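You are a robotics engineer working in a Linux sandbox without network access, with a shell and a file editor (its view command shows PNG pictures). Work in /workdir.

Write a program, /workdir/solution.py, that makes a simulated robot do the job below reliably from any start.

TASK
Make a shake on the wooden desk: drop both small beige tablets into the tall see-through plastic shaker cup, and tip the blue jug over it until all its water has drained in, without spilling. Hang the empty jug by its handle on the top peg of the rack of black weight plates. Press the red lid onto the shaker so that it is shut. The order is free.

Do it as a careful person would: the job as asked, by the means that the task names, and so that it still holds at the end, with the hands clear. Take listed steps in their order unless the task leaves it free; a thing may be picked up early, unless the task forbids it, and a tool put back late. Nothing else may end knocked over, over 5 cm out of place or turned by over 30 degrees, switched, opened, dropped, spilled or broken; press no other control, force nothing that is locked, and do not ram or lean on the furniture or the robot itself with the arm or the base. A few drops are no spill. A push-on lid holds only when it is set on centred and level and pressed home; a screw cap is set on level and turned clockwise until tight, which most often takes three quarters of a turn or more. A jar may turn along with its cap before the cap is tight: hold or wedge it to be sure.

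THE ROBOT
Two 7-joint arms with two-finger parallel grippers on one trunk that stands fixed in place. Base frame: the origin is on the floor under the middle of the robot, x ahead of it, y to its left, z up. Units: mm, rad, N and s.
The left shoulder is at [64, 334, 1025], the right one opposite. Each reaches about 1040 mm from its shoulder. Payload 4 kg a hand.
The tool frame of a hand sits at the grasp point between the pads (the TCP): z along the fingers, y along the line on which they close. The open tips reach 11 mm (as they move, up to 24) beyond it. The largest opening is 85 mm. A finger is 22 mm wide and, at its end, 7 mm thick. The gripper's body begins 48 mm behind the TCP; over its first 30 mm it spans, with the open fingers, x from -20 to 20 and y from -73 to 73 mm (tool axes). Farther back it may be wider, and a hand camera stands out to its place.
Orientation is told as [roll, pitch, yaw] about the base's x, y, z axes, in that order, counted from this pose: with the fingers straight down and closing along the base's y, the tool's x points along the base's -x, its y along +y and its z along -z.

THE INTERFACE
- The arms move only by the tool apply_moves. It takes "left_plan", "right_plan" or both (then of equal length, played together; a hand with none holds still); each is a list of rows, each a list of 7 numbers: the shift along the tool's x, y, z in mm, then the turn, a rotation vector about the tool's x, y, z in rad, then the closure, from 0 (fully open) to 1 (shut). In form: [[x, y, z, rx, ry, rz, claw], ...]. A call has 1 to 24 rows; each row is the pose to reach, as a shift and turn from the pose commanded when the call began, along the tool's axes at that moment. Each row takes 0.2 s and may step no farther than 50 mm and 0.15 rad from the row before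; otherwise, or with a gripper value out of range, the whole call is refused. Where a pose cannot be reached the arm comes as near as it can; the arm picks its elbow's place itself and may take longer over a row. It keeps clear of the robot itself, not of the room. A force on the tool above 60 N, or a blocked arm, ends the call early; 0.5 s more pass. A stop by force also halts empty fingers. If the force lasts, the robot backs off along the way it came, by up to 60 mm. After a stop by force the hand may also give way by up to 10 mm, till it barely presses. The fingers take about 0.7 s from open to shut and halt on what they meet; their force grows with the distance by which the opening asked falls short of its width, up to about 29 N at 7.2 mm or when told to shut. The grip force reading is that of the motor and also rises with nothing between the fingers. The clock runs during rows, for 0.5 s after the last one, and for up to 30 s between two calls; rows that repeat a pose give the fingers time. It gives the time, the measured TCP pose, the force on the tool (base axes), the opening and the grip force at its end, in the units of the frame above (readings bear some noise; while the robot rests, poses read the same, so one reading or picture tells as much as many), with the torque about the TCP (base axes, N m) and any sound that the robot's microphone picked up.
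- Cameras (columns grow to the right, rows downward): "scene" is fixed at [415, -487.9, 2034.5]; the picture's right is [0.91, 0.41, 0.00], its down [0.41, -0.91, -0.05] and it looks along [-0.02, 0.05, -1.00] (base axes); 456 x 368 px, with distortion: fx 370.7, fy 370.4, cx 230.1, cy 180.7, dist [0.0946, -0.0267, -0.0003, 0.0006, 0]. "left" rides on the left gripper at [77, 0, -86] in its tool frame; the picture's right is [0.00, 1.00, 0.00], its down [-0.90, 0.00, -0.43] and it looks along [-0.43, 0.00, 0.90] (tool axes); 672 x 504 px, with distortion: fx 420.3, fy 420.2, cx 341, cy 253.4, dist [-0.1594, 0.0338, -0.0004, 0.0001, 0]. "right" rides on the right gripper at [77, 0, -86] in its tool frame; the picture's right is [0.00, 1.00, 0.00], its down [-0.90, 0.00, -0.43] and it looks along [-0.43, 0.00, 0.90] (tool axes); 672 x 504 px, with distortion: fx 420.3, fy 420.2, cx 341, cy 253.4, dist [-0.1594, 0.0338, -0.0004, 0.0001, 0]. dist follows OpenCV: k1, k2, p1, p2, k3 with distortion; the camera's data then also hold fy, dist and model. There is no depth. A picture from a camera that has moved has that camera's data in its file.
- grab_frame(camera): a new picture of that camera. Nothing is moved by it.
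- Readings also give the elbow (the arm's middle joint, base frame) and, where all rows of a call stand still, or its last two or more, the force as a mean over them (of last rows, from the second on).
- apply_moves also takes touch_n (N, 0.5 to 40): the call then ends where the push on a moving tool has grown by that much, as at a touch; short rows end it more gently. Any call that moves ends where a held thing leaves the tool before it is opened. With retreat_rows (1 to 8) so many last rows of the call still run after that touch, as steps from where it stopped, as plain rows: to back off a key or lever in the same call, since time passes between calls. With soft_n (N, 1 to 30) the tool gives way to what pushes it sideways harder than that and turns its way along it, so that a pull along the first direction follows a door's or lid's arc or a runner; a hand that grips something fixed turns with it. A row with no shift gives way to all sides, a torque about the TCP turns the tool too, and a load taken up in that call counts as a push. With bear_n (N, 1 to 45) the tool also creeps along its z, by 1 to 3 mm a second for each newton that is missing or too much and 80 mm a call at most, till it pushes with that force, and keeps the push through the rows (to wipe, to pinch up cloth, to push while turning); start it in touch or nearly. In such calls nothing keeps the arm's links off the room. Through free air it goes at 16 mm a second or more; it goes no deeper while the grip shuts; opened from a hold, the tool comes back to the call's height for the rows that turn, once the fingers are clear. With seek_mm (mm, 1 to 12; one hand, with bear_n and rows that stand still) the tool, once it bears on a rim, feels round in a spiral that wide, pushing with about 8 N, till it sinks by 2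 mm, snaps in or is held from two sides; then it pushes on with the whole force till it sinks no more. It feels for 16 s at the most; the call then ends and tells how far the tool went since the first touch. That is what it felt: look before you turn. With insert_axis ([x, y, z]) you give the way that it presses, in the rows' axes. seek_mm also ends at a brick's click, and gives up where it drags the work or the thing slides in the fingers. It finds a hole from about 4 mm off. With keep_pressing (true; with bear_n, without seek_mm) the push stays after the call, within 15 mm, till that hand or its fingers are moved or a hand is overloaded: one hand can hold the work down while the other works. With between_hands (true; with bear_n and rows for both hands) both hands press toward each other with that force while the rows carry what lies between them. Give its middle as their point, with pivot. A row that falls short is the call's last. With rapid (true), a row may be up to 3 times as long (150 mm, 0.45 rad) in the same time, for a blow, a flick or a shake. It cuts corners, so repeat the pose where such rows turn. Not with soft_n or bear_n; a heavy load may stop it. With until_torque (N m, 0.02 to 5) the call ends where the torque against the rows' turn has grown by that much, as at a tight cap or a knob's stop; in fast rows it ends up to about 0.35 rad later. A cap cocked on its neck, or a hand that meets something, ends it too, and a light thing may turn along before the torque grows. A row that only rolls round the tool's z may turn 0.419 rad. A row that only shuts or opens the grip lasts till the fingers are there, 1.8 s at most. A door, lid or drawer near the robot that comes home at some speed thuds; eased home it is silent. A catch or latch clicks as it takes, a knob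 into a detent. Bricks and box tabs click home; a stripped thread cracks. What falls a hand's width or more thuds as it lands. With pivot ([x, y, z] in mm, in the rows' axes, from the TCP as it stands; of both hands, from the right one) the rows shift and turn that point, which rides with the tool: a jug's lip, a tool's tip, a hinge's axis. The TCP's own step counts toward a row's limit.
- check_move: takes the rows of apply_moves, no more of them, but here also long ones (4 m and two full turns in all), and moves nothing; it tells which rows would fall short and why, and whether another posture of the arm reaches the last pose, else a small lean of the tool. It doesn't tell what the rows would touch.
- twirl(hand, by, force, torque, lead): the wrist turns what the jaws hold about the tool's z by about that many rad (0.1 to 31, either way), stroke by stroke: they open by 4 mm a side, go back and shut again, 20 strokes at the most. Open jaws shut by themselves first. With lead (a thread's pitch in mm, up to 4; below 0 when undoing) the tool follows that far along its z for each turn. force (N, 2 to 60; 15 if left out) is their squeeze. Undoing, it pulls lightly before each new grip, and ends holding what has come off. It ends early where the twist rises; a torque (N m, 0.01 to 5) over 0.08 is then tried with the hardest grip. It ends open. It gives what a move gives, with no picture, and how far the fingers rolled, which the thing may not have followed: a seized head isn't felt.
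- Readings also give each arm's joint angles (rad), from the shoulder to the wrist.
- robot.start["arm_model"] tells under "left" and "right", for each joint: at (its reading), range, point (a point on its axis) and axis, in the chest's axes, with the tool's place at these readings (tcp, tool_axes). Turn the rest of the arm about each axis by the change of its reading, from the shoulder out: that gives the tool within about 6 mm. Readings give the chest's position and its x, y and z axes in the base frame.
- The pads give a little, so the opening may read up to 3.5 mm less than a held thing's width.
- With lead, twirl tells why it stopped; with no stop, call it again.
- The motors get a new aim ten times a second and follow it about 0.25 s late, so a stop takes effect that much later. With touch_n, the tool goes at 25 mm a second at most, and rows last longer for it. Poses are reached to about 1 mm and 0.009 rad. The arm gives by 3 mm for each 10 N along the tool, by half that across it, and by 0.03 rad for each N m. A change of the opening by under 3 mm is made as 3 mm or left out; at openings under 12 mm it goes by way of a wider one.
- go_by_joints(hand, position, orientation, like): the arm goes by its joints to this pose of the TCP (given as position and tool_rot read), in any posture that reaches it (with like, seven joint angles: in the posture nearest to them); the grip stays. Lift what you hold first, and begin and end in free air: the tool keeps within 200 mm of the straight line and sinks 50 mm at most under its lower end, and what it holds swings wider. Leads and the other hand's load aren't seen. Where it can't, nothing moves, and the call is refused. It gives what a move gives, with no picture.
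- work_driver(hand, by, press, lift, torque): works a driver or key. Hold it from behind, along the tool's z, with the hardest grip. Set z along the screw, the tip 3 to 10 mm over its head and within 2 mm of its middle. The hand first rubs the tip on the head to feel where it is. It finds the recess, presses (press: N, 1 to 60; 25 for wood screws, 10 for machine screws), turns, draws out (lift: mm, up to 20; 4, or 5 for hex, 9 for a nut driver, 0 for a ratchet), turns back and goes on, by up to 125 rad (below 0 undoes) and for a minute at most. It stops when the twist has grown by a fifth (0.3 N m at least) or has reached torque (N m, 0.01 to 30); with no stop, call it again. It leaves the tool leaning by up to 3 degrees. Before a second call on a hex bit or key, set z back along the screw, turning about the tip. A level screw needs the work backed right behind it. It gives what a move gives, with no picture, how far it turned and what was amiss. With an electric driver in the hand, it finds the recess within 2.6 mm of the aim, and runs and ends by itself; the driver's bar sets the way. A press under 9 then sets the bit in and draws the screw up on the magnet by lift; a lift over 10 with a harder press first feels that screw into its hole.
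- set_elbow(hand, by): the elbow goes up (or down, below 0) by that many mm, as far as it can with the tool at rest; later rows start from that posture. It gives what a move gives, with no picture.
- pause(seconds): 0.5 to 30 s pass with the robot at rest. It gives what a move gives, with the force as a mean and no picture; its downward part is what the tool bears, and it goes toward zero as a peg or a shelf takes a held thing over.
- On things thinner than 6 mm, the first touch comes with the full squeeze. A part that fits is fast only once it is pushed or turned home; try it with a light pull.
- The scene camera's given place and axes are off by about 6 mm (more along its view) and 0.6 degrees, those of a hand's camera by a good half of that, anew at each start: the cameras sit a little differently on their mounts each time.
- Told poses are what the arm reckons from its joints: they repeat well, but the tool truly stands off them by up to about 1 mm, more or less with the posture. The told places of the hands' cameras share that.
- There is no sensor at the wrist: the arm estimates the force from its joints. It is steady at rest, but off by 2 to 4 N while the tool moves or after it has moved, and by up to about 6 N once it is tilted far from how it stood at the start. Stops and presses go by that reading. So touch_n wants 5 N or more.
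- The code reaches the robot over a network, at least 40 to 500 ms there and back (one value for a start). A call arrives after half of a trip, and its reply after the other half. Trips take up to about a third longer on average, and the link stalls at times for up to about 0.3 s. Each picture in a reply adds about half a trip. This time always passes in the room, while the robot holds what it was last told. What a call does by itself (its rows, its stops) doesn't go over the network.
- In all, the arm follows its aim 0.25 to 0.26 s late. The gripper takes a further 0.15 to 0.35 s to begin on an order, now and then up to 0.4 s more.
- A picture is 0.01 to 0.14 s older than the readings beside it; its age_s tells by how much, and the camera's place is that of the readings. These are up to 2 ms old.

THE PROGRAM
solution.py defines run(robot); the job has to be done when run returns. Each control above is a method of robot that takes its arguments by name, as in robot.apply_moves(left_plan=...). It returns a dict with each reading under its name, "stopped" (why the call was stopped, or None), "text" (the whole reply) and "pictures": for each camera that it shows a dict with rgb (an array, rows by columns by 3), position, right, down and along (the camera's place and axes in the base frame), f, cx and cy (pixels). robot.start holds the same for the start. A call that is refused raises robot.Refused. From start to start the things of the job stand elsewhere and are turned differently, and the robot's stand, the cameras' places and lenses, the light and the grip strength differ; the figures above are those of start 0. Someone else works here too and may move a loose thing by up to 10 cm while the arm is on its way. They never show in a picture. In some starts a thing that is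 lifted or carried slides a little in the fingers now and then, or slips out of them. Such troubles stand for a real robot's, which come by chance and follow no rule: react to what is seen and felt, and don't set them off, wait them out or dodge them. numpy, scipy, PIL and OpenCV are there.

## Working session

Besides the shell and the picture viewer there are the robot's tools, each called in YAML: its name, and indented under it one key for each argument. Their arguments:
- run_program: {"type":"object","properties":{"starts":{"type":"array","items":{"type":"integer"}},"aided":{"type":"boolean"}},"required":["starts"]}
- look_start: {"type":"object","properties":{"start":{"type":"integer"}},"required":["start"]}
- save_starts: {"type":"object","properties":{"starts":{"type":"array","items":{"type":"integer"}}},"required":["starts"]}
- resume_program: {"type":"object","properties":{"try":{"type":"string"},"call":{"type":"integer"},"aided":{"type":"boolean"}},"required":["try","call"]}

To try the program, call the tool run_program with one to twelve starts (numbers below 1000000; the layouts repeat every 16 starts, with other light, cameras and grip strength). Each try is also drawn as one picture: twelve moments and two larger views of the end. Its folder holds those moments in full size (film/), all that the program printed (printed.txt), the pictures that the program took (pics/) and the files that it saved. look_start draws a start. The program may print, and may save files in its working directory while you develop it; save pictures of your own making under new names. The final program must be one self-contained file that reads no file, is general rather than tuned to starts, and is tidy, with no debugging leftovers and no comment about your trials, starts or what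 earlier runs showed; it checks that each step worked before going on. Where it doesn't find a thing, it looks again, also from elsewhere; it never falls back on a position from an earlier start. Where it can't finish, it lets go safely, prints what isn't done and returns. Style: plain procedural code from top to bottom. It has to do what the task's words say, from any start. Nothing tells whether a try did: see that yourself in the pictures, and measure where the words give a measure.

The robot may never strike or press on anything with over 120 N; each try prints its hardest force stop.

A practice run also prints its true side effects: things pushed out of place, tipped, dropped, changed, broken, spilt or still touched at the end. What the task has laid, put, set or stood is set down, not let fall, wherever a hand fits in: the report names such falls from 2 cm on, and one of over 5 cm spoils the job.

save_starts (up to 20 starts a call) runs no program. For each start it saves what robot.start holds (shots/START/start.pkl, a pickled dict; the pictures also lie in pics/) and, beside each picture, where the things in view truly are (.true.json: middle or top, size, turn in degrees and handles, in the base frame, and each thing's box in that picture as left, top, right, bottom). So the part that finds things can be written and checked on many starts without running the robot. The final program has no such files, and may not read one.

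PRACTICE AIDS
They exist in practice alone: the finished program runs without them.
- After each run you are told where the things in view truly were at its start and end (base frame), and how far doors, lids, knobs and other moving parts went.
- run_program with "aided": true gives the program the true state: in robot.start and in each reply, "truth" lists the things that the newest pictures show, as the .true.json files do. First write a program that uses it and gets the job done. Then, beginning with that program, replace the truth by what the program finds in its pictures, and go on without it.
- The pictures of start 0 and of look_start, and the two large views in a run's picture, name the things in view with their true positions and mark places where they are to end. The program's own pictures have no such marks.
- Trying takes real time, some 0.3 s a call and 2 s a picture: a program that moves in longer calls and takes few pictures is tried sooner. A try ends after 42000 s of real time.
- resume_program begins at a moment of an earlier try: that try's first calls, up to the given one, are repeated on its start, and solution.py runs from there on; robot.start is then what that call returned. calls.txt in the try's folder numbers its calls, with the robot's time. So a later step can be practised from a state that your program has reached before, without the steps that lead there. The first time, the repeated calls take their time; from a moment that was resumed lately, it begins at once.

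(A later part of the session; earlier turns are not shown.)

```bash
cd /workdir; cat dev/src/d_plan.py dev/src/e_move.py
```

```text
# ---------------------------------------------------------------- choosing among ways

def joints_now(hand):
    return np.array(STATE["reading"][hand + "_joint angles"], float)


def rest_posture(hand):
    """Folded above its own shoulder, turned a little outward."""
    outward = np.sign(ARM[hand]["shoulder"][1])
    return np.array([0.5 * outward, -0.45, 0, 1.9, 0, 1.55, 0]) * ARM[hand]["signs"]


def resting(hand):
    return np.abs(joints_now(hand) - rest_posture(hand)).max() < 0.25


def penalty(value, least, plenty):
    """Nothing from plenty on, growing toward the least that will do, endless below it."""
    with np.errstate(invalid="ignore"):
        return np.where(value >= least, 3 * (np.maximum(plenty - value, 0) / (plenty - least)) ** 2, np.inf)


def rate_ways(hand, way, legs, grips, costs, from_here, wanted):
    """Costs of candidate ways, and the posture to begin each in. The arm's postures are tried for the
    most promising ones only, till the wanted number is found. The other arm is taken to be at rest.
    After a failure chance has a say, so that the same way is not tried over and over."""
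    count = way.shape[1]
    span = np.linalg.norm(wrist_of(hand, way), axis=-1)
    costs = costs + penalty(735 - span.max(0), 6, 30) + penalty(span.min(0), 260, 300)

    tightest = np.full(count, 80.0)
    for k, stretch in enumerate(legs):
        live = np.flatnonzero(np.isfinite(costs))
        for some in np.array_split(live, len(live) // 2000 + 1) if len(live) else []:
            poses = between(way[max(k - 1, 0), some], way[k, some], 30, 0.2)
            tightest[some] = np.minimum(tightest[some], hand_gap(hand, poses, grips[some], stretch).min(0))
        costs[tightest < 2] = np.inf
    costs += penalty(tightest, 2, 25) + STATE["doubt"] * STATE["chance"].random(count)

    rated, starts = np.full(count, np.inf), np.zeros((count, 7))
    order = np.argsort(costs)[:np.isfinite(costs).sum()]
    batch = 600 if from_here else 60
    for n, some in enumerate(np.array_split(order, len(order) // batch + 1) if len(order) else []):
        if costs[some[0]] + 0.5 * n > np.sort(rated)[:wanted][-1] or n > 30:
            break
        first = np.tile(joints_now(hand), (len(some), 1, 1)) if from_here else postures(hand, way[0, some])
        with np.errstate(invalid="ignore"):
            which, variant = np.nonzero(joint_slack(hand, first) > (-1 if from_here else 0.1))
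        which, first = some[which], first[which, variant]
        strain = rate_postures(hand, first, way[:, which], legs)
        strain += 0.15 * np.linalg.norm(first - joints_now(hand), axis=-1)
        for i in np.argsort(-strain):
            rated[which[i]], starts[which[i]] = costs[which[i]] + strain[i], first[i]
    return rated + (not resting(other_of(hand))), starts


def rate_postures(hand, joints, way, legs):
    """The strain of following ways from given postures: nearness to limits and solids, and motion."""
    other = rest_posture(other_of(hand))
    joints = joints.copy()
    worst, motion = np.zeros(len(joints)), np.zeros(len(joints))
    for k, stretch in enumerate(legs):
        live = np.flatnonzero(np.isfinite(worst))
        if not len(live):
            break
        for tool in between(way[max(k - 1, 0), live], way[k, live], 35, 0.17):
            moved, short = track(hand, joints[live], tool)
            step = np.abs(moved - joints[live]).max(-1)
            strain = (penalty(joint_slack(hand, moved), 0.08, 0.45) + penalty(-step, -0.6, -0.3)
                      + penalty(arm_gap(hand, moved, stretch, other), 12, 70) + penalty(-short, -3, -2))
            worst[live] = np.maximum(worst[live], strain)
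            motion[live] += step
            joints[live] = moved
    return worst + 0.1 * motion


def best_ways(way, legs, grips=np.eye(4), costs=0.0, hands=HANDS, from_here=False, wanted=1):
    """Plans for the best candidates, the very best first.

    A way is a list of key poses of the tool, each an array over the candidates; legs[k] holds on the
    stretch that ends at key k. The costs may be given for each hand."""
    way = np.stack(np.broadcast_arrays(*way)).reshape(len(way), -1, 4, 4)
    grips, plans = np.broadcast_to(grips, way.shape[1:]), []
    for hand in hands if way.shape[1] else ():
        own = costs[hand] if isinstance(costs, dict) else costs
        rated, starts = rate_ways(hand, way, legs, grips, own, from_here, wanted)
        plans += [{"hand": hand, "index": i, "cost": rated[i], "posture": starts[i], "way": way[:, i], "grip": grips[i]}
                  for i in np.argsort(rated)[:wanted] if np.isfinite(rated[i])]
    return sorted(plans, key=lambda plan: plan["cost"])


def first_of(plans, aim):
    if not plans:
        raise Trouble(f"the arms find no way to {aim}")
    return plans[0]


def least_costs(plans, groups, count):
    """For each hand, the lowest cost in each group of candidates."""
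    costs = {hand: np.full(count, np.inf) for hand in HANDS}
    for plan in reversed(plans):
        costs[plan["hand"]][groups[plan["index"]]] = plan["cost"]
    return costs


# ---------------------------------------------------------------- moving

GENTLY = 15.0, 0.07    # the shift and the turn of a row while water is carried


def tool_now(hand):
    reading = STATE["reading"]
    pose = shift(*reading[hand + "_position"])
    pose[:3, :3] = Rotation.from_euler("xyz", reading[hand + "_tool_rot"]).as_matrix()
    return pose @ DOWN


def opening_now(hand):
    return STATE["reading"][hand + "_opening"]


def note(reading, hand, aim):
    """Keep a reply, and the pose that the hand is now commanded to."""
    STATE["reading"] = reading
    STATE["heard"] += "".join(line for line in reading["text"].splitlines() if line.startswith("heard"))
    miss = inverse(aim) @ tool_now(hand)
    arrived = not reading["stopped"] and np.linalg.norm(spot(miss)) < 4 and np.linalg.norm(rotvec_of(miss)) < 0.04
    STATE["aim"][hand] = aim if arrived else tool_now(hand)
    return arrived


def send(robot, hand, poses, **options):
    """One call with a row for each pose. Tells whether the last one was reached."""
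    change = inverse(STATE["aim"][hand]) @ poses
    closure = np.full((len(poses), 1), STATE["closure"][hand])
    rows = np.hstack([spot(change), rotvec_of(change), closure]).round(5).tolist()
    return note(robot.apply_moves(**{hand + "_plan": rows}, **options), hand, poses[-1])


def glide(robot, hand, keys, step=25.0, swing=0.08, **options):
    """Straight stretches through key poses, each call eased in and out. Tells whether it got there."""
    fine, last = [], STATE["aim"][hand]
    for key in keys:
        fine += list(between(last, key, step / 8, swing / 8))
        last = key
    fine = np.array([STATE["aim"][hand]] + fine)
    for part in np.array_split(np.arange(1, len(fine)), int(np.ceil((len(fine) - 1) / 160))):
        count = int(np.ceil(len(part) / 8)) + 3
        pace = np.minimum(np.minimum(np.arange(count) + 1, count - np.arange(count)), 3)
        rows = part[0] - 1 + np.round(np.cumsum(pace) / pace.sum() * len(part)).astype(int)
        if not send(robot, hand, fine[rows], **options):
            return False
    return True


def move(robot, hand, keys, step=25.0, swing=0.08, **options):
    if not glide(robot, hand, keys, step, swing, **options):
        raise Trouble(f"the {hand} hand stopped short: {STATE['reading']['stopped'] or 'out of reach'}")


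def fingers(robot, hand, opening):
    STATE["closure"][hand] = float(np.clip(1 - opening / 85, 0, 1))
    send(robot, hand, np.array([STATE["aim"][hand]] * 2))


def present_leg(hand):
    """The hand's opening and load as they are now, and its grip."""
    name, grip = STATE["held"].get(hand, (None, np.eye(4)))
    return leg(max(opening_now(hand), 20), name), grip


def route(hand, goal):
    """Postures that lead clear of everything from the present one to the goal: the shortest chain through
    free postures drawn at random. Where long links are blocked, short ones are favoured."""
    stretch, grip = present_leg(hand)
    other, chance = joints_now(other_of(hand)), STATE["chance"]
    anchors = np.array([joints_now(hand), goal, rest_posture(hand)])

    def room(joints):
        return np.minimum(hand_gap(hand, forward(hand, joints)[0], grip, stretch), arm_gap(hand, joints, stretch, other))

    for margin, spread, power in ((35, 0.35, 1), (25, 0.7, 2), (20, 1.0, 2), (15, 0.7, 2), (10, 1.0, 2)):
        nodes = chance.dirichlet([0.4, 0.4, 0.2], 1500) @ anchors
        nodes += chance.normal(0, spread, nodes.shape) * chance.random((len(nodes), 1))
        nodes = nodes[joint_slack(hand, nodes) > 0.1]
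        nodes = np.vstack([anchors[:2], nodes[room(nodes) > margin][:400]])
        allowed, changes = np.minimum(room(nodes) - 2, margin), np.abs(nodes[:, None] - nodes)
        lengths, checked = (changes.max(-1) + 0.3 * np.linalg.norm(changes, axis=-1)) ** power + 0.4, set()
        for _ in range(100 * power):
            before, chain = dijkstra(lengths, indices=0, return_predecessors=True)[1], [1]
            if before[1] < 0:
                break
            while chain[0] != 0:
                chain.insert(0, before[chain[0]])
            fresh = [pair for pair in zip(chain, chain[1:]) if pair not in checked]
            if not fresh:
                return nodes[chain[1:]]
            checked.update(fresh)
            for i, j in fresh:
                span = changes[i, j].max()
                share = np.linspace(0, 1, int(span / 0.03) + 3)
                needed = np.minimum(allowed[i] + 80 * span * share, allowed[j] + 80 * span * (1 - share))
                if (room(nodes[i] + share[:, None] * (nodes[j] - nodes[i])) < np.minimum(needed, margin)).any():
                    lengths[i, j] = lengths[j, i] = 0
                    lengths[[i, j]] *= 1.15
                    lengths[:, [i, j]] *= 1.15
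    raise Trouble(f"no free route for the {hand} arm")


def hop(robot, hand, joints):
    tool = forward(hand, joints)[0]
    angles = Rotation.from_matrix((tool @ DOWN)[:3, :3]).as_euler("xyz")
    reading = robot.go_by_joints(hand=hand, position=spot(tool).tolist(), orientation=angles.tolist(),
                                 like=joints.tolist())
    if not note(reading, hand, tool):
        raise Trouble(f"the {hand} arm stopped on its way: {reading['stopped']}")


def travel(robot, hand, goal):
    """Go to a posture through free air, in hops so short that the arm keeps to the route."""
    for attempt in range(4):
        try:
            for node in route(hand, goal) if np.abs(goal - joints_now(hand)).max() > 0.01 else []:
                first = joints_now(hand)
                count = int(np.abs((node - first) * [1, 1, 1, 1, 0.8, 1, 0.3]).max() * (1 + attempt)) + 1
                for k in range(1, count + 1):
                    hop(robot, hand, first + (node - first) * k / count)
            return
        except robot.Refused:
            continue
    raise Trouble(f"the {hand} arm found no way")


def rest(robot, hand):
    if not resting(hand):
        travel(robot, hand, rest_posture(hand))


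def begin(robot, plan):
    """Bring the other arm to rest and this one, with open fingers, to the start of a planned way."""
    rest(robot, other_of(plan["hand"]))
    travel(robot, plan["hand"], plan["posture"])
    if opening_now(plan["hand"]) < 84:
        fingers(robot, plan["hand"], 85)


def bring(robot, hand, way, legs, costs, aim):
    """Carry a load to the start of the best of some ways: up and straight over to it where the arm can
    follow that, else by the joints. A jug with water in it only ever goes straight."""
    stretch, grip = present_leg(hand)
    here = STATE["aim"][hand]
    above = raised(here, np.maximum(spot(way[0])[..., 2] - spot(here)[2], 0))
    straight = best_ways([above] + way, [stretch] * 2 + legs[1:], grip, costs, [hand], True)
    full = stretch["load"] == "jug" and "pour" not in STATE["done"]
    free = [] if full else best_ways(way, legs, grip, costs, [hand])
    if free and not (straight and straight[0]["cost"] < free[0]["cost"] + 2.5):
        travel(robot, hand, free[0]["posture"])
        return free[0]
    plan = first_of(straight, aim)
    move(robot, hand, plan["way"][:2], *(GENTLY if full else ()))
    return dict(plan, way=plan["way"][1:])


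def withdraw(robot, hand):
    """Back away along the fingers and upward, as far as that is free."""
    back, up = grid([0, 45, 90], [0, 50, 100])
    stretch, grip = present_leg(hand)
    goals = raised(STATE["aim"][hand] @ shift(0, 0, -back), up)
    for plan in best_ways([goals], [stretch], grip, (190 - back - up) / 30, [hand], True):
        glide(robot, hand, plan["way"], 15)
```

```bash
cd /workdir; cat dev/src/f_see.py
```

```text
# ---------------------------------------------------------------- pictures

def view_of(picture):
    """A picture freed of its lens's distortion (NaN where it shows nothing), with its camera."""
    lens = np.array([[picture["f"], 0, picture["cx"]], [0, picture.get("fy", picture["f"]), picture["cy"]], [0, 0, 1]])
    plain = lens + [[0, 0, 50], [0, 0, 40], [0, 0, 0]]
    rows, columns = picture["rgb"].shape[:2]
    maps = cv2.initUndistortRectifyMap(lens, np.array(picture.get("dist", np.zeros(5)), float), None, plain,
                                       (columns + 100, rows + 80), cv2.CV_32FC1)
    pose = np.eye(4)
    pose[:3] = np.transpose([picture[key] for key in ("right", "down", "along", "position")])
    rgb = cv2.remap(picture["rgb"].astype(np.float32), *maps, cv2.INTER_CUBIC, borderValue=(np.nan,) * 3)
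    return {"rgb": rgb, "lens": plain, "pose": pose, "covers": []}


def pixels(view, points):
    local = (np.asarray(points, float) - spot(view["pose"])) @ view["pose"][:3, :3] @ view["lens"].T
    return np.clip(local[..., :2] / np.maximum(local[..., 2:], 1e-3), -9999, 9999)


def at_height(view, places, z):
    """Where the rays through pixels meet a level plane."""
    rays = np.insert(np.asarray(places, float), 2, 1, -1) @ inverse(view["lens"]).T @ view["pose"][:3, :3].T
    return spot(view["pose"]) + rays * (z - spot(view["pose"])[2]) / rays[..., 2:]


def sample(image, places):
    places = places.astype(np.float32)
    return cv2.remap(image, places[..., 0], places[..., 1], cv2.INTER_LINEAR, borderValue=(np.nan,) * 4)


def painted(view, pieces):
    """A mask of convex pieces."""
    mask = np.zeros(view["rgb"].shape[:2], np.uint8)
    for piece in pieces:
        cv2.fillConvexPoly(mask, cv2.convexHull((16 * pixels(view, piece)).astype(np.int32)), 1, shift=4)
    return mask


def flattened(view, frame, xs, ys):
    """The picture as it lies on a frame's x-y plane, without what the hand covers."""
    points = np.stack(np.meshgrid(xs, ys), -1) @ frame[:3, :2].T + spot(frame)
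    return sample(np.where(painted(view, view["covers"])[..., None], np.float32(np.nan), view["rgb"]),
                  pixels(view, points))


def slopes(image, blur):
    smooth = cv2.GaussianBlur(image, (2 * int(2 * blur) + 1,) * 2, blur)
    return [np.nan_to_num(g) for g in np.gradient(smooth, axis=(1, 0))]


def outline(view, pieces, covers=()):
    """Points on the visible outline of convex pieces, and its outward directions in the picture."""
    points, outward = [], []
    for piece in pieces:
        flat = pixels(view, piece)
        hull = cv2.convexHull(flat.astype(np.float32), returnPoints=False)[:, 0]
        first, last = hull, np.roll(hull, -1)
        along = flat[last] - flat[first]
        counts = np.clip(np.linalg.norm(along, axis=1) / 4, 1, 60).astype(int)
        edge = np.repeat(np.arange(len(hull)), counts)
        share = (np.arange(len(edge)) - (np.cumsum(counts) - counts)[edge] + 0.5) / counts[edge]
        points.append(piece[first][edge] + share[:, None] * (piece[last] - piece[first])[edge])
        outward.append(unit(along[edge, ::-1] * [1, -1]))
    points, outward = np.vstack(points), np.vstack(outward)
    flat = pixels(view, points)[:, None]
    own = sample(painted(view, pieces).astype(np.float32), flat + 1.2 * outward[:, None])[:, 0]
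    hidden = sample(painted(view, [*covers, *view["covers"]]) + 0 * view["rgb"][..., 0], flat)[:, 0]
    seen = (own < 0.5) & (hidden < 0.5)
    return points[seen], outward[seen]


def edges_near(view, points, outward, colour, reach):
    """The strongest edge across the outline at each point: its pixel and its strength. With a colour,
    only edges count where that colour falls off outward."""
    steps = np.arange(-reach - 1, reach + 1.1, 0.5)
    flat = pixels(view, points)
    lines = sample(view["rgb"], flat[:, None] + steps[:, None] * outward[:, None])
    fall = np.nan_to_num(lines[:, :-4] - lines[:, 4:])
    strength = np.linalg.norm(fall, axis=-1) if colour is None else fall @ np.float32(colour)
    best = np.argmax(strength[:, 1:-1] * (1 - 0.4 * (steps[3:-3] / reach) ** 2), 1) + 1
    before, peak, after = (strength[np.arange(len(best)), best + k] for k in (-1, 0, 1))
    finer = np.clip((after - before) / np.maximum(4 * (2 * peak - before - after), 1e-3), -0.25, 0.25)
    return flat + (steps[best + 2] + finer)[:, None] * outward, np.where(peak >= np.maximum(before, after), peak, 0)


def fit(view, kind, guess, spread, reaches=(12, 6, 3), covers=(), pivot=None):
    """The pose near a guess at which a thing's outline lies on the picture's edges, and the share of the
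    outline that does. The spread tells how far each of the six freedoms may plausibly be off (mm and
    degrees), in the thing's own axes or in those of a pivot."""
    pieces, colour, least = LOOKS[kind]
    spread = np.array(spread, float)
    pivot = guess if pivot is None else pivot
    free, pose, from_pivot = np.zeros(6), guess, inverse(pivot) @ guess

    def moved(free):
        return pivot @ pose_of(free[:3] * spread[:3], free[3:] * spread[3:] * DEG) @ from_pivot

    def misses(free):
        return ((pixels(view, carried(moved(free), own)) - found) * outward).sum(1)[strength > least]

    for reach in reaches:
        points, outward = outline(view, placed(pose, pieces), covers)
        if len(points) < 20:
            return guess, 0.0
        own = carried(inverse(pose), points)
        found, strength = edges_near(view, points, outward, colour, reach)
        for _ in range(6):
            miss = misses(free)
            slope = np.stack([(misses(free + step) - miss) * 1000 for step in np.eye(6) / 1000], 1)
            weighted = slope.T * 0.2 / (1 + (3 * miss / reach) ** 2) ** 2
            free = free - np.linalg.solve(weighted @ slope + np.eye(6), weighted @ miss + free)
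        pose = moved(free)
    return pose, (np.abs(misses(free)) < 1.5).sum() / len(points)


# ---------------------------------------------------------------- how the things look

def circle(radius, z, count=48):
    angle = np.arange(count) * 2 * np.pi / count
    return np.stack([radius * np.cos(angle), radius * np.sin(angle), z + 0 * angle], 1)


def joined(sections):
    """Convex pieces between each cross-section and the next."""
    return [np.vstack(pair) for pair in zip(sections, sections[1:])]


def placed(pose, pieces):
    return [carried(pose, piece) for piece in pieces]


def lathe(*profile):
    return joined([circle(radius, z) for radius, z in profile])


def box(xs, ys, zs):
    return np.stack(grid(xs, ys, zs), 1).astype(float)


def on_peg(radius, near, far, z=0.0):
    """A disc round one of the rack's pegs."""
    return [carried(shift(0, 0, z) @ turn("y", np.pi / 2), piece) for piece in lathe((radius, near), (radius, far))]


def jug_pieces():
    """Rings (radius, height, the spout's bulge) for the body, and an oval tube for the handle."""
    rings = [(24.7, 0, 0), (27.6, 3, 0), (30.5, 11, 0), (33.4, 20, 0), (36.3, 30, 0), (37.1, 38, 0), (36.4, 46, 0),
             (33.1, 60, 0), (30.9, 70, 0), (29.4, 78, 0.4), (30, 85, 2.4), (31.1, 92, 4.5), (31.3, 98.6, 7.5),
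             (31.1, 100.1, 7.5)]
    bulge = np.exp(-(np.linspace(-180, 174, 60) / 19.6) ** 2)
    body = [circle(radius + spout * bulge, z, 60) for radius, z, spout in rings]
    out, side, _ = circle(1, 0, 16).T
    handle = [np.stack([x + 4.1 * dz * out, 6.4 * side, z - 4.1 * dx * out], 1)
              for (x, z), (dx, dz) in zip(HANDLE_PATH, unit(np.gradient(HANDLE_PATH, axis=0)))]
    return joined(body), joined(handle)


def pad_pieces(opening):
    corner = circle(3.6, 0, 24)[:7, :2] + [7.05, fingertip(opening) - 3.6]
    face = np.vstack([corner, [10.65, fingertip(opening) - 37]])
    return [np.array([(i * x, side * (opening / 2 + y), z) for x, z in face for i in (-1, 1) for y in (0, 6)])
            for side in (-1, 1)]


def link_pieces(opening):
    """What carries the pads."""
    y, tip = opening / 2, fingertip(opening)
    knuckle = box((-20, 20), (y - 3, y + 28), [tip - 44])
    pieces = [np.vstack([box((-9, 12), (y + 5, y + 16), [tip - 10]), box((-9, 14), (y + 5, y + 24), [tip - 44])]),
              np.vstack([knuckle, box((-20, 20), (15, 75), [-62])])]
    return [piece * [1, side, 1] for piece in pieces for side in (-1, 1)]


JUG_BODY, JUG_HANDLE = jug_pieces()
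PLATES = on_peg(PLATE_RADIUS, 115, 121, -3) + on_peg(PLATE_RADIUS, 139, 145, -3)
PEG = on_peg(PEG_RADIUS, -3, PEG_FREE)
POST = [box((150, 200), (-25, 25), (-1100, 130))]
LOWER_RACK = (on_peg(80, 98, 150, -222) + on_peg(100, 64, 150, -480) + on_peg(115, 52, 150, -760)
              + [box((-30, 260), (-200, 200), (-1119, -1100))])
DARK, BLUE, RED = (-0.33, -0.33, -0.33), (-1, -0.2, 0.9), (1, -1, 0)
# For each kind: its convex pieces, the colour that marks it, and the least step that counts as an edge.
LOOKS = {
    "pads": (pad_pieces(85), DARK, 8),
    "jug": (JUG_BODY + JUG_HANDLE, BLUE, 10),
    "jug's body": (lathe((25, 0), (36.5, 30), (36.5, 45), (29.5, 78), (31.5, 100)), BLUE, 10),
    "cup": (lathe((33, 0), (CUP_RADIUS, CUP_HEIGHT)), None, 5),
    "lid": (lathe((LID_RADIUS - 2, 0), (LID_RADIUS, 2), (LID_RADIUS, 12), (LID_RADIUS - 2, LID_HEIGHT))
            + lathe((KNOB_RADIUS, LID_HEIGHT), (KNOB_RADIUS, KNOB_TOP)), RED, 15),
    "tablet": (lathe((TABLET_RADIUS, 0), (TABLET_RADIUS, TABLET_HEIGHT)), None, 8),
    "plates": (PLATES, DARK, 6),
    "peg": (PEG, None, 10),
}


# ---------------------------------------------------------------- finding things

def camera_offset(view):
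    """How a hand's camera sits off its told place: the open pads show it, in a view given in the tool's
    frame. Returns how well they fit, and the correction."""
    trials, found = np.stack(grid(*[np.arange(-11, 11.1)] * 3), 1), []
    points, outward = outline(view, LOOKS["pads"][0], link_pieces(85))
    places, light = pixels(view, points + trials[:, None]), np.log(np.abs(view["rgb"].mean(-1)) + 25)
    contrast = sample(light, places + 2 * outward) - sample(light, places - 2 * outward)
    scores = np.nansum(np.clip(contrast, -0.4, 0.4), 1)
    for _ in range(3):
        guess = shift(*trials[np.argmax(scores)])
        scores[np.linalg.norm(trials - spot(guess), axis=1) < 3] = -np.inf
        pose, share = fit(view, "pads", guess, (3, 3, 3, 0.4, 0.4, 0.4), (4, 3, 2), placed(guess, link_pieces(85)),
                          view["pose"])
        found.append((share, inverse(pose)))
    return max(found, key=lambda pair: pair[0])


def find_desk(views):
    """The desk's frame, from the two straight edges at which the colour of its wood ends."""
    axis = np.arange(-1300, 1300, 4.0)
    places, falls = [], []
    for view in views:
        rgb = flattened(view, shift(0, 0, DESK_HEIGHT), axis, axis)
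        wood = np.clip((rgb[..., 1] - rgb[..., 2]) / (rgb[..., 1] + 60), 0, 0.3) ** 2
        fall = -np.stack(slopes(wood, 1.5), -1)
        edge = np.linalg.norm(fall, axis=-1) > 0.0015
        place, camera = np.stack(np.meshgrid(axis, axis), -1)[edge], spot(view["pose"])
        lower_edge = ((camera[:2] - place) * fall[edge]).sum(1, keepdims=True) > 0
        places.append(place + lower_edge * (place - camera[:2]) * DESK_THICKNESS / (camera[2] - DESK_HEIGHT))
        falls.append(fall[edge])
    places, falls = np.vstack(places), np.vstack(falls)

    def longest(angle, allowed):
        outward = np.array([np.cos(angle), np.sin(angle)])
        some = allowed(places @ outward) & (unit(falls) @ outward > 0.94)
        offsets, weights = places[some] @ outward, np.minimum(falls[some] @ outward, 0.006)
        votes = np.convolve(np.histogram(offsets, 2000, (-2000, 2000), weights=weights)[0], np.hanning(11), "same")
        return votes.max(), 2.0 * np.argmax(votes) - 1999, angle

    front = max(longest(angle, lambda offset: offset < -200) for angle in np.arange(0, 360, 1.0) * DEG)
    front = max(longest(angle, lambda offset: offset < -200) for angle in front[2] + np.arange(-1, 1, 0.1) * DEG)
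    outward = np.array([np.cos(front[2]), np.sin(front[2])])
    inside = front[1] - places @ outward
    on_front = (np.abs(inside) < 5) & (falls @ outward > 0.003)
    last = np.percentile(places[on_front] @ [outward[1], -outward[0]], 97)
    end = longest(front[2] - np.pi / 2, lambda offset: (inside > 0) & (inside < 170) & (offset > last - 20))
    return turn("z", end[2]) @ shift(end[1] if end[0] > 0.08 else last, front[1], DESK_HEIGHT)


def find_rack(views):
    """Where along the wall the black rack stands out most from what is round it."""
    poses = WORLD["desk"] @ shift(*grid(np.arange(-305, -220, 20), np.arange(150, 1000, 12), [PEG_HEIGHT - DESK_HEIGHT]))
    scores = np.zeros(len(poses))
    for view in views:
        dark = np.clip(1.4 - view["rgb"].mean(-1) / 60, 0, 1)
        dark[painted(view, view["covers"]) > 0] = np.nan
        for i, pose in enumerate(poses):
            points, outward = outline(view, placed(pose, PLATES + POST + LOWER_RACK))
            if len(points):
                across = pixels(view, points)[:, None] + np.array([-6, -3, 3, 6])[:, None] * outward[:, None]
                scores[i] += np.nansum(sample(dark, across) @ [1, 1, -1, -1]) / (len(points) + 100)
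    return poses[np.argmax(scores)]


def tints(rgb):
    """Where a picture is strongly red, green and blue."""
    r, g, b = np.moveaxis(cv2.GaussianBlur(np.nan_to_num(rgb), (3, 3), 0) + 10, -1, 0)
    return r > 1.7 * g, g > 1.15 * r, (b > 1.25 * r) & (b > 1.15 * g)


def muted(view):
    """The view without its strongly coloured things."""
    bold = cv2.morphologyEx(np.any(tints(view["rgb"]), 0).astype(np.uint8), cv2.MORPH_CLOSE, np.ones((15, 15)))
    return dict(view, rgb=np.where(cv2.dilate(bold, np.ones((5, 5)))[..., None], np.float32(np.nan), view["rgb"]))


def edge_field(rgb):
    """The edges' directions as doubled angles. Their strength hardly counts, so that a faint rim does
    as well as a bold one."""
    gx, gy = slopes(np.sqrt(np.maximum(rgb, 0) + 10) @ np.float32([[0.33, 1, 0.7], [0.33, 0, -1], [0.33, -1, 0.3]]), 1.0)
    power = (gx ** 2 + gy ** 2).sum(-1)
    power += 3 * np.median(power[power > 0]) if power.any() else 1
    return (gx ** 2 - gy ** 2).sum(-1) / power, 2 * (gx * gy).sum(-1) / power


def desk_map(view, height):
    return flattened(view, WORLD["desk"] @ shift(0, 0, height), MAP_X, MAP_Y)


def stencil(radius):
    """Distances and directions from the middle of a square of map cells."""
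    reach = np.arange(-int(radius / MAP_STEP) - 4, int(radius / MAP_STEP) + 5) * MAP_STEP
    x, y = np.meshgrid(reach, reach)
    return np.hypot(x, y), np.arctan2(y, x)


def mean_over(image, weights, factor=1):
    return cv2.filter2D(np.float32(image), -1, weights * factor / weights.sum(), borderType=cv2.BORDER_CONSTANT)


def ring_scores(view, height, radius):
    """For each place on the desk, how well edges at a height run round it at a radius (up to 1)."""
    distance, angle = stencil(radius)
    band = np.exp(-((distance - radius) / 1.6) ** 2)
    cosine, sine = edge_field(desk_map(view, height))
    return mean_over(cosine, band, np.cos(2 * angle)) + mean_over(sine, band, np.sin(2 * angle))


def disc_scores(mask, radius):
    """For each place on the desk, how well a disc round it is filled while its surroundings are not."""
    distance = stencil(radius + 14)[0]
    return mean_over(mask, distance < radius - 3) - mean_over(mask, np.abs(distance - radius - 9) < 5)


def peaks(scores, spacing, least, count=5):
    """The highest scores that lie apart from each other, with their poses on the desk."""
    x, y = np.meshgrid(MAP_X, MAP_Y)
    scores, found = scores.copy(), []
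    while len(found) < count and scores.max() > least:
        best = np.unravel_index(np.argmax(scores), scores.shape)
        distance = np.hypot(x - x[best], y - y[best])
        weights = np.maximum(scores - 0.7 * scores[best], 0) * (distance < 3.5)
        found.append((scores[best], WORLD["desk"] @ shift(np.average(x, weights=weights), np.average(y, weights=weights), 0)))
        scores[distance < spacing] = 0
    return found


def surest(found, least):
    score, pose = max(found, key=lambda pair: pair[0], default=(0, None))
    return pose if score > least else None


def in_frame(view, kind, pose):
    """Whether nearly all of a thing lies within the picture."""
    points = carried(pose, LOAD_BALLS[kind][:, :3])
    return np.isfinite(sample(view["rgb"], pixels(view, points)[:, None])).mean() > 0.9


def find_cup(view):
    """The see-through shaker shows only by its rim, its foot and its sides. A poor view of it can only
    confirm the place that is known."""
    plain, found = muted(view), []
    field = cv2.GaussianBlur(np.dstack(edge_field(view["rgb"])), (0, 0), 1.0)
    rim = ring_scores(plain, CUP_HEIGHT, 36.5)
    rims = [pose for _, pose in peaks(rim, 15, 0.3)]
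    for score, pose in peaks(rim + 0.7 * ring_scores(plain, 1, 32.5), 15, 0.25):
        pose = next((other for other in rims if apart(other, pose) < 4), pose)
        points, outward = outline(view, placed(pose, LOOKS["cup"][0]))
        if len(points) > 20:
            angle = 2 * np.arctan2(outward[:, 1], outward[:, 0])
            along = sample(field, pixels(view, points)[:, None])[:, 0] * np.stack([np.cos(angle), np.sin(angle)], 1)
            score += np.nansum(along) / (len(points) + 20)
            found.append((score, pose))
            if "cup" in WORLD and apart(pose, WORLD["cup"]) < 7 and score > 0.7:
                found.append((0.97, WORLD["cup"]))
    return surest(found, 0.95)


def find_tablets(view):
    """Round tops of the right size that have nearly the wood's hue, but are a little pinker."""
    plain = muted(view)
    light = np.log(np.maximum(desk_map(plain, TABLET_HEIGHT), 0) + 10)
    hue = light[..., :2] - light[..., 1:]
    seen = np.isfinite(hue[..., 0])
    wood = seen & (MAP_X < 0) & (MAP_Y[:, None] < 0) & ((MAP_X < -470) | (MAP_Y[:, None] > -190))
    if wood.sum() < 500:
        return []
    hue = np.nan_to_num(hue - np.median(hue[wood], 0))
    beige = seen & (np.abs(hue - [0.05, 0]) < 0.12).all(-1)
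    distance = stencil(32)[0]
    top, around = distance < 12, np.abs(distance - 26) < 6
    pinker = mean_over(hue[..., 0], top) - mean_over(hue[..., 0] * beige, around) / (mean_over(beige, around) + 0.01)
    likely = np.clip(pinker / 0.024, 0, 1) * (mean_over(beige, top) > 0.85) * (mean_over(beige, around) > 0.3) * wood
    found = peaks(ring_scores(plain, TABLET_HEIGHT - 0.5, 14.7) * likely, 29, 0.2, 4)
    return [pose for score, pose in found if score > 0.45]


def find_lid(view):
    guesses = peaks(disc_scores(tints(desk_map(view, LID_HEIGHT))[0], LID_RADIUS), 40, 0.4, 3)
    found = [fit(view, "lid", guess, (6, 6, 1, 0, 0, 0))[::-1] for _, guess in guesses if in_frame(view, "lid", guess)]
    return surest(found, 0.5)


def find_jug(view):
    """The body's blue outline tells the place, and the blue that stands out from it the handle's way."""
    blue, angles = tints(view["rgb"])[2] - 0.4, np.arange(0, 360, 4) * DEG
    handles = carried(turn("z", angles), [(x, 0, z) for x, z in HANDLE_PATH[1:-1]])
    rings = [mean_over(tints(desk_map(view, z))[2], np.abs(stencil(radius)[0] - radius) < 2)
             for radius, z in ((24, 8), (33, 38), (28, 98))]
    guesses = [WORLD["jug"]] if "jug" in WORLD else []
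    for _, guess in peaks(cv2.GaussianBlur(np.mean(rings, 0), (0, 0), 2), 30, 0.35, 3):
        body = fit(view, "jug's body", guess, (15, 15, 0, 0, 0, 0), (25, 12, 6))[0]
        beside = np.where(painted(view, [*placed(body, LOOKS["jug's body"][0]), *view["covers"]]), 0, blue)
        votes = np.nansum(sample(np.float32(beside), pixels(view, carried(body, handles))), 1)
        if votes.max() > 1.5:
            votes = np.convolve(np.tile(votes, 3), np.hanning(7), "same")[len(angles):-len(angles)]
            guesses.append(body @ turn("z", angles[np.argmax(votes)]))
    return surest([fit(view, "jug", guess, (4, 4, 1, 0, 0, 10), (12, 6, 3, 3))[::-1]
                   for guess in guesses if in_frame(view, "jug", guess)], 0.55)
```

```bash
cd /workdir; cat dev/src/g_look.py dev/src/h_ways.py
```

```text
# ---------------------------------------------------------------- looking

def corrected(view):
    """A hand camera's view, from where that camera is now known to sit."""
    return dict(view, pose=view["tool"] @ STATE["offset"][view["hand"]][1] @ STATE["mount"][view["hand"]])


def taken(hand, picture):
    """A hand camera's view. Those with open fingers are laid over each other, so that the dark pads stand
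    out against the brightest that was ever behind them, and tell where that camera really sits."""
    view, opening, mount = view_of(picture), opening_now(hand), STATE["mount"][hand]
    if opening > 84:
        STATE["brightest"][hand] = np.maximum(STATE["brightest"][hand], view["rgb"])
        offset = camera_offset(dict(view, rgb=STATE["brightest"][hand], pose=mount))
        STATE["offset"][hand] = max(STATE["offset"][hand], offset, key=lambda pair: pair[0])
    tool = view["pose"] @ inverse(mount)
    return corrected(dict(view, hand=hand, tool=tool, covers=placed(tool, pad_pieces(opening) + link_pieces(opening))))


def look(robot, hand):
    return taken(hand, robot.grab_frame(camera=hand)["pictures"][hand])


def look_at(robot, target, distance, steep=15, unlike=(), toward=None):
    """Take a hand's camera to where it has a free view of a point, and return that view."""
    side, zenith, roll, far = grid(np.arange(0, 360, 20) * DEG, np.arange(5, 90, 15) * DEG, np.arange(4) * np.pi / 2,
                                   distance * np.array([1, 1.2]))
    cameras = shift(*target) @ leaning(side, zenith) @ shift(0, 0, -far) @ turn("z", roll) @ turn("y", 18 * DEG)
    sight = spot(cameras)[:, None] + np.linspace(0, 0.7, 8)[:, None] * (target - spot(cameras))[:, None]
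    costs = ((zenith / DEG - steep) / 20) ** 2 + 3 * (far / distance - 1) + 0.5 * np.abs(np.sin(roll))
    costs += penalty(gap(sight, np.zeros(8), solids(["peg", "unknown"])), 5, 30)
    for view in unlike:
        costs += penalty(apart(cameras, view["pose"]), 0, 0.5 * distance)
    if toward is not None:
        costs += (wrap(side - toward) / (40 * DEG)) ** 2
    plan = first_of(best_ways([cameras @ shift(*-CAMERA_PLACE)], [leg()], costs=costs), "look round")
    begin(robot, plan)
    return look(robot, plan["hand"])


def look_at_desk(robot, x, y, unlike=()):
    return look_at(robot, carried(WORLD["desk"], [(x, y, 50)])[0], 370, unlike=unlike)


def past_load(view):
    """The view with what its own hand holds counted among the covers."""
    if view["hand"] not in STATE["held"]:
        return view
    name, grip = STATE["held"][view["hand"]]
    return dict(view, covers=view["covers"] + placed(view["tool"] @ inverse(grip), LOOKS[kind_of(name)][0]))


def on_desk(pose):
    """A pose set upright on the desk's top."""
    return shift(pose[..., 0, 3], pose[..., 1, 3], DESK_HEIGHT) @ turn("z", heading(pose))


def refresh(view):
    """Note where the things that stand on the desk are now. Returns the names of those in this view."""
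    view, found = past_load(view), {}
    for name, finder in (("cup", find_cup), ("jug", find_jug), ("lid", find_lid)):
        pose = finder(view) if name in STATE["standing"] else None
        if pose is not None:
            WORLD[name] = found[name] = on_desk(pose)
    names = [name for name in TABLETS if name in STATE["standing"]]
    poses = find_tablets(view) if names else []
    poses = [pose for pose in poses if "cup" not in WORLD or apart(pose, WORLD["cup"]) > 42]
    pairs = [(apart(pose, WORLD[name]) if name in WORLD else 40 + i, i, name)
             for i, pose in enumerate(poses) for name in names]
    used = set()
    for distance, i, name in sorted(pairs):
        if distance < 130 and i not in used and name not in found:
            WORLD[name] = found[name] = poses[i]
            used.add(i)
    return set(found)


def search(robot, names, views=()):
    """Look over the desk, each time from a new place, until these things are found."""
    views = list(views)
    for x, y in ((-480, -110), (-200, -100), (-350, -110), (-600, -190), (-100, -100), (-450, -100), (-280, -100)):
        if any(name not in WORLD for name in names):
            views.append(look_at_desk(robot, x, y, views))
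            refresh(views[-1])
    missing = [name for name in names if name not in WORLD]
    if missing:
        raise Trouble(f"cannot find: {', '.join(missing)}")


def in_place(view, name):
    """Whether a thing that the hand is about to grip still stands where it did."""
    pose, share = fit(view, kind_of(name), WORLD[name], (2, 2, 1.5, 0, 0, 3))
    return share > (0.17 if name in TABLETS else 0.3) and apart(pose, WORLD[name]) < 5


def measure_grip(view):
    """Tell from the hand's own view how its load sits in the fingers, where it may have slid or swung."""
    name, grip = STATE["held"][view["hand"]]
    tool = view["tool"]
    pose, share = fit(view, name, tool @ inverse(grip), (2, 0.7, 2, 1, 2, 1), (8, 4, 3, 3), pivot=tool)
    rim = shift(*carried(inverse(grip), [(0, 0, 95 if name == "jug" else 25)])[0])
    for swing in (0, 14, -14, 28, -28, 42, -42) if share < 0.55 else ():
        guess = tool @ rim @ turn("y", swing * DEG) @ inverse(grip @ rim)
        other, better = fit(view, name, guess, (5, 0.7, 5, 1.5, 12, 1.5), (40, 25, 12, 6, 3, 3), pivot=tool)
        if better - 0.1 - abs(swing) / 500 > share:
            pose, share = other, better - 0.1 - abs(swing) / 500
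    if share < 0.3:
        raise Trouble(f"the {name} does not sit in the fingers as it should")
    STATE["held"][view["hand"]] = name, inverse(pose) @ tool
    return STATE["held"][view["hand"]][1]


def firm_grip(view):
    """The grip on the jug, which holds it against swinging only as long as it has not slid."""
    grip = measure_grip(view)
    change = inverse(STATE["first grip"]) @ grip
    if np.linalg.norm(spot(change)) > 6.5 or np.linalg.norm(rotvec_of(change)) > 10 * DEG:
        raise Trouble("the jug has slid in the fingers")
    return grip


# ---------------------------------------------------------------- the ways of each step

BACK_OFF = shift(0, 0, -85)
# For each kind of thing: its width in the fingers, their opening on the way to it, and the opening to ask
# for a grip. The tablets are soft and bear only a light one.
WIDTHS = {"jug": (61, 85, 0), "lid": (31, 52, 0), "tablet": (30, 50, 27.3)}
# The jug's tilt, its lip's distance from the shaker's axis, and the lip's height over the rim.
POUR_STAGES = np.array([(0, 65, 112), (12, 32, 96), (25, 15, 75), (38, 12, 62), (49, 12, 45), (60, 12, 30),
                        (75, 12, 20), (95, 10, 15), (110, 8, 14), (122, 6, 14)])
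DRAINING_TILT = 108
WIDEST_SWING = 240 * DEG
HANG_TILT = 64 * DEG


def jug_grips(sides, leans):
    """Grips round the jug's neck, with the pads on its rim and its shoulder, and their costs. The wrist
    leans toward a side, counted from the handle."""
    side, lean = grid(sides, leans)
    usable = (lean <= 45) | (np.abs(side) > 90)
    height = np.interp(np.abs(lean), [0, 15, 30, 45, 60], [83.7, 84.6, 87.0, 86.1, 81.8])
    grips = shift(0, 0, height) @ leaning(side * DEG, lean * DEG) @ shift(0, 0, -2)
    costs = 0.8 * (np.sin(side * DEG) / np.sin(40 * DEG)) ** 2 + (lean / 60) ** 2
    return grips[usable], costs[usable]


ASKEW = np.arange(-40, 41, 20)
POUR_GRIPS = jug_grips(ASKEW, [15, 30, 45])
HANG_GRIPS = jug_grips(180 + ASKEW, [-15, 0, 15, 30, 45, 60])
CARRY_GRIPS = jug_grips(np.concatenate([ASKEW, 180 + ASKEW]), [0, 15, 30, 45, 60])


def low_grips(floor, leans):
    """Grips from all sides on something round, with the fingertips just over a floor."""
    side, lean = grid(np.arange(0, 360, 15) * DEG, np.array(leans) * DEG)
    height = floor + 11 * (np.cos(lean) + np.sin(lean)) - 1.4 * np.sin(2 * lean)
    return shift(0, 0, height) @ leaning(side, lean) @ shift(0, 0, -12), lean


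def pick_way(name, poses, grips):
    """From the pose where the camera has a last look to the grip."""
    return ([poses @ grips @ BACK_OFF, poses @ grips],
            [leg(85, without=[name]), leg(WIDTHS[kind_of(name)][1], without=[name], touching=["desk"])])


def laden(name, *touching):
    return leg(WIDTHS[kind_of(name)][0], name, touching=touching)


def level(pose):
    """A pose set upright."""
    return shift(*np.moveaxis(spot(pose), -1, 0)) @ turn("z", heading(pose))


def carry_keys(start, swing, goal, height):
    """The upright jug's poses: up or down to a height over the desk, then to above the goal while it
    turns by a swing."""
    first, last = (level(raised(pose, DESK_HEIGHT + height - spot(pose)[..., 2])) for pose in (start, goal))
    halfway = shift(*np.moveaxis((spot(first) + spot(last)) / 2, -1, 0)) @ turn("z", heading(start) + swing / 2)
    return [first, halfway, last]


def pouring(bearing, tilt):
    """The jug's pose over the shaker, with its handle toward a bearing."""
    out, height = (np.interp(tilt, POUR_STAGES[:, 0], POUR_STAGES[:, k]) for k in (1, 2))
    return (shift(*spot(WORLD["cup"])) @ turn("z", bearing) @ shift(out, 0, CUP_HEIGHT + height)
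            @ turn("y", -tilt * DEG) @ shift(*-JUG_LIP))


def pour_way(jug, grips, swing):
    """From the upright jug to the end of pouring."""
    keys = [pouring(heading(jug) + swing, tilt) for tilt in POUR_STAGES[:, 0]]
    keys = carry_keys(jug, swing, keys[0], CUP_HEIGHT + 12) + keys[1:]
    legs = [laden("jug", "desk", "cup", *TABLETS)] + [laden("jug", "cup")] * (len(keys) - 1)
    return [key @ grips for key in keys], legs


def pour_plans(jugs, widest, wanted=1):
    """Ways to take up the jug from one of these poses and empty it, with a swing between the two."""
    grips, costs = POUR_GRIPS
    g, bearing = grid(range(len(grips)), np.arange(0, 360, 15) * DEG)
    tipping = best_ways([pouring(bearing, tilt) @ grips[g] for tilt in POUR_STAGES[:, 0]],
                        [laden("jug", "cup")] * len(POUR_STAGES), grips[g], costs[g], wanted=200 // len(jugs) + 10)
    tipping = least_costs(tipping, range(len(g)), len(g))
    j, t, extra = grid(range(len(jugs)), np.flatnonzero(np.isfinite(np.minimum(*tipping.values()))), [-1, 0, 1])
    swing = wrap(bearing[t] - heading(jugs[j])) + 2 * np.pi * extra
    j, t, swing = (values[np.abs(swing) <= widest] for values in (j, t, swing))
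    (pick, pick_legs), (pour, legs) = pick_way("jug", jugs[j], grips[g[t]]), pour_way(jugs[j], grips[g[t]], swing)
    plans = best_ways(pick + pour, pick_legs + legs, grips[g[t]],
                      {hand: costs[g[t]] + 0.3 * tipping[hand][t] for hand in HANDS}, wanted=wanted)
    return [dict(plan, stand=j[plan["index"]]) for plan in plans]


def hanging(side, tilt, skew, depth):
    """The jug's pose with its handle's hole on the peg's axis and its mouth to one side."""
    return (WORLD["rack"] @ shift(depth, 0, 0) @ turn("z", side * np.pi / 2 + skew) @ turn("y", -tilt)
            @ shift(*-JUG_HOLE))


def hang_choices():
    side, tilt, skew, depth = grid([-1, 1], HANG_TILT + np.array([-12, 0, 12]) * DEG, np.array([-10, 0, 10]) * DEG, [28, 42])
    return np.stack([side, tilt, skew, depth], 1), np.abs(tilt - HANG_TILT) * 4 + np.abs(skew) * 8 + (depth < 30)


def hang_way(grips, choices):
    """Onto the peg, and the open hand's way back from the hanging jug."""
    side, tilt, skew, depth = choices.T
    hung = hanging(side, tilt, skew, depth) @ grips
    way = [hanging(side, tilt, skew, -45) @ grips, hung, raised(hung, -5), raised(hung, -5) @ BACK_OFF]
    return way, [laden("jug"), laden("jug", "peg"), laden("jug", "peg"), leg(85, without=["jug"])]


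def hang_plans(jugs, wanted=1):
    """Ways to take up the jug from one of these poses with a grip by which it can be hung up. The
    camera is then on the handle's side, and sees both the handle and the peg."""
    grips, costs = HANG_GRIPS
    if "hang costs" not in STATE:
        choices, choice_costs = hang_choices()
        g, c = grid(range(len(grips)), range(len(choices)))
        plans = best_ways(*hang_way(grips[g], choices[c]), grips[g], costs[g] + choice_costs[c], wanted=300)
        STATE["hang costs"] = least_costs(plans, g, len(grips))
    j, g = grid(range(len(jugs)), range(len(grips)))
    way, legs = pick_way("jug", jugs[j], grips[g])
    plans = best_ways(way + [raised(way[1], 60)], legs + [laden("jug", "desk", *TABLETS)], grips[g],
                      {hand: STATE["hang costs"][hand][g] for hand in HANDS}, wanted=wanted)
    return [dict(plan, stand=j[plan["index"]]) for plan in plans]


def free_places(name):
    """Poses on the desk where a thing has room."""
    x, y, angle = grid(np.arange(-600, -120, 40), np.arange(-55, -240, -35), np.arange(0, 360, 20) * DEG)
    poses, balls = WORLD["desk"] @ shift(x, y, 0) @ turn("z", angle), LOAD_BALLS[kind_of(name)]
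    return poses[gap(carried(poses, balls[:, :3]), balls[:, 3], solids([name, "desk"])) > 22]


def rated_stands(stands, plans_for):
    """The cost of the jug's next step from each pose on the desk. Where that step is not possible, a pose
    counts as a poor stop on the way to the best one."""
    plans = plans_for(stands) if len(stands) else []
    best = stands[plans[0]["stand"]] if plans else WORLD["cup"]
    costs = 20 + 3 * np.abs(wrap(heading(stands) - heading(best))) + apart(stands, best) / 100
    for plan in reversed(plans):
        costs[plan["stand"]] = plan["cost"]
    return costs


def standing_way(name, grips, places):
    """Down onto the desk, and the open hand's way back."""
    down = places @ grips
    return ([raised(down, 35), down, down @ BACK_OFF],
            [laden(name), laden(name, "desk"), leg(WIDTHS[kind_of(name)][1], without=[name], touching=["desk"])])


def shift_plans(stands, stand_costs):
    """Ways to take up the jug and carry it, upright, to a better stand."""
    jug, (grips, costs) = WORLD["jug"], CARRY_GRIPS
    picks = least_costs(best_ways(*pick_way("jug", jug, grips), grips, costs, wanted=20), range(len(grips)), len(grips))
    for most in (40, 200, len(stands)):
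        g, height, s, extra = grid(np.flatnonzero(np.isfinite(np.minimum(*picks.values()))), [35, CUP_HEIGHT + 25],
                                   np.argsort(stand_costs)[:most], [-1, 0, 1])
        swing = wrap(heading(stands[s]) - heading(jug)) + 2 * np.pi * extra
        g, height, s, swing = (values[np.abs(swing) <= WIDEST_SWING] for values in (g, height, s, swing))
        (pick, pick_legs), (down, down_legs) = pick_way("jug", jug, grips[g]), standing_way("jug", grips[g], stands[s])
        way = pick + [key @ grips[g] for key in carry_keys(jug, swing, stands[s], height)] + down
        legs = pick_legs + [laden("jug", "desk", "cup", *TABLETS), laden("jug"), laden("jug")] + down_legs
        plans = best_ways(way, legs, grips[g], {hand: 0.5 * picks[hand][g] + stand_costs[s] + height / 100 for hand in HANDS})
        if plans:
            break
    return plans


def sighting(tools):
    """Poses, turned like these, from which the camera sees the shaker's whole rim past a small load."""
    return shift(*np.moveaxis(spot(raised(WORLD["cup"], CUP_HEIGHT)) - spot(tools), -1, 0)) @ tools @ shift(-51, 0, -118)


def drop_way(grip):
    """A tablet's way down to just over the shaker's mouth, in any pose of the hand."""
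    side, lean, height = grid(np.arange(0, 360, 15) * DEG, np.arange(0, 61, 15) * DEG, [14, 24, 34])
    middle = carried(inverse(grip), [(0, 0, TABLET_HEIGHT / 2)])[0]
    over = shift(*spot(WORLD["cup"])) @ shift(0, 0, CUP_HEIGHT + height) @ leaning(side, lean) @ shift(*-middle)
    return [sighting(over), raised(over, 25), over], [leg(50)] * 3, lean ** 2 + height / 20


def tablet_plans(name):
    grips, lean = low_grips(2.5, [0, 15, 30, 45, 60])
    way, legs, costs = drop_way(grips[0])
    drops = least_costs(best_ways(way, legs, costs=costs), np.zeros(len(costs), int), 1)
    way, legs = pick_way(name, WORLD[name], grips)
    return best_ways(way + [raised(way[0], 40)], legs + [laden(name)], grips,
                     {hand: lean ** 2 + drops[hand] for hand in HANDS})


def closing_way(grips, angle):
    """The lid's way down onto the shaker, and the open hand's way back."""
    seated = raised(WORLD["cup"], CUP_HEIGHT) @ turn("z", angle) @ grips
    way = [sighting(seated), raised(seated, 30), raised(seated, -8), raised(seated, 50)]
    return way, [laden("lid"), laden("lid"), leg(31, without=["lid", "cup"]), leg(52, without=["lid", "cup"])]


def lid_plans():
    leans = [0, 12, 25, 40]
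    grips, lean = low_grips(LID_HEIGHT + 1.5, leans)
    group = np.arange(len(grips)) % len(leans)
    closing = least_costs(best_ways(*closing_way(grips, 0), grips, 8 * lean, wanted=len(grips)), group, len(leans))
    way, legs = pick_way("lid", WORLD["lid"], grips)
    return best_ways(way + [raised(way[1], 80)], legs + [laden("lid", "desk", *TABLETS)], grips,
                     {hand: closing[hand][group] for hand in HANDS})
```

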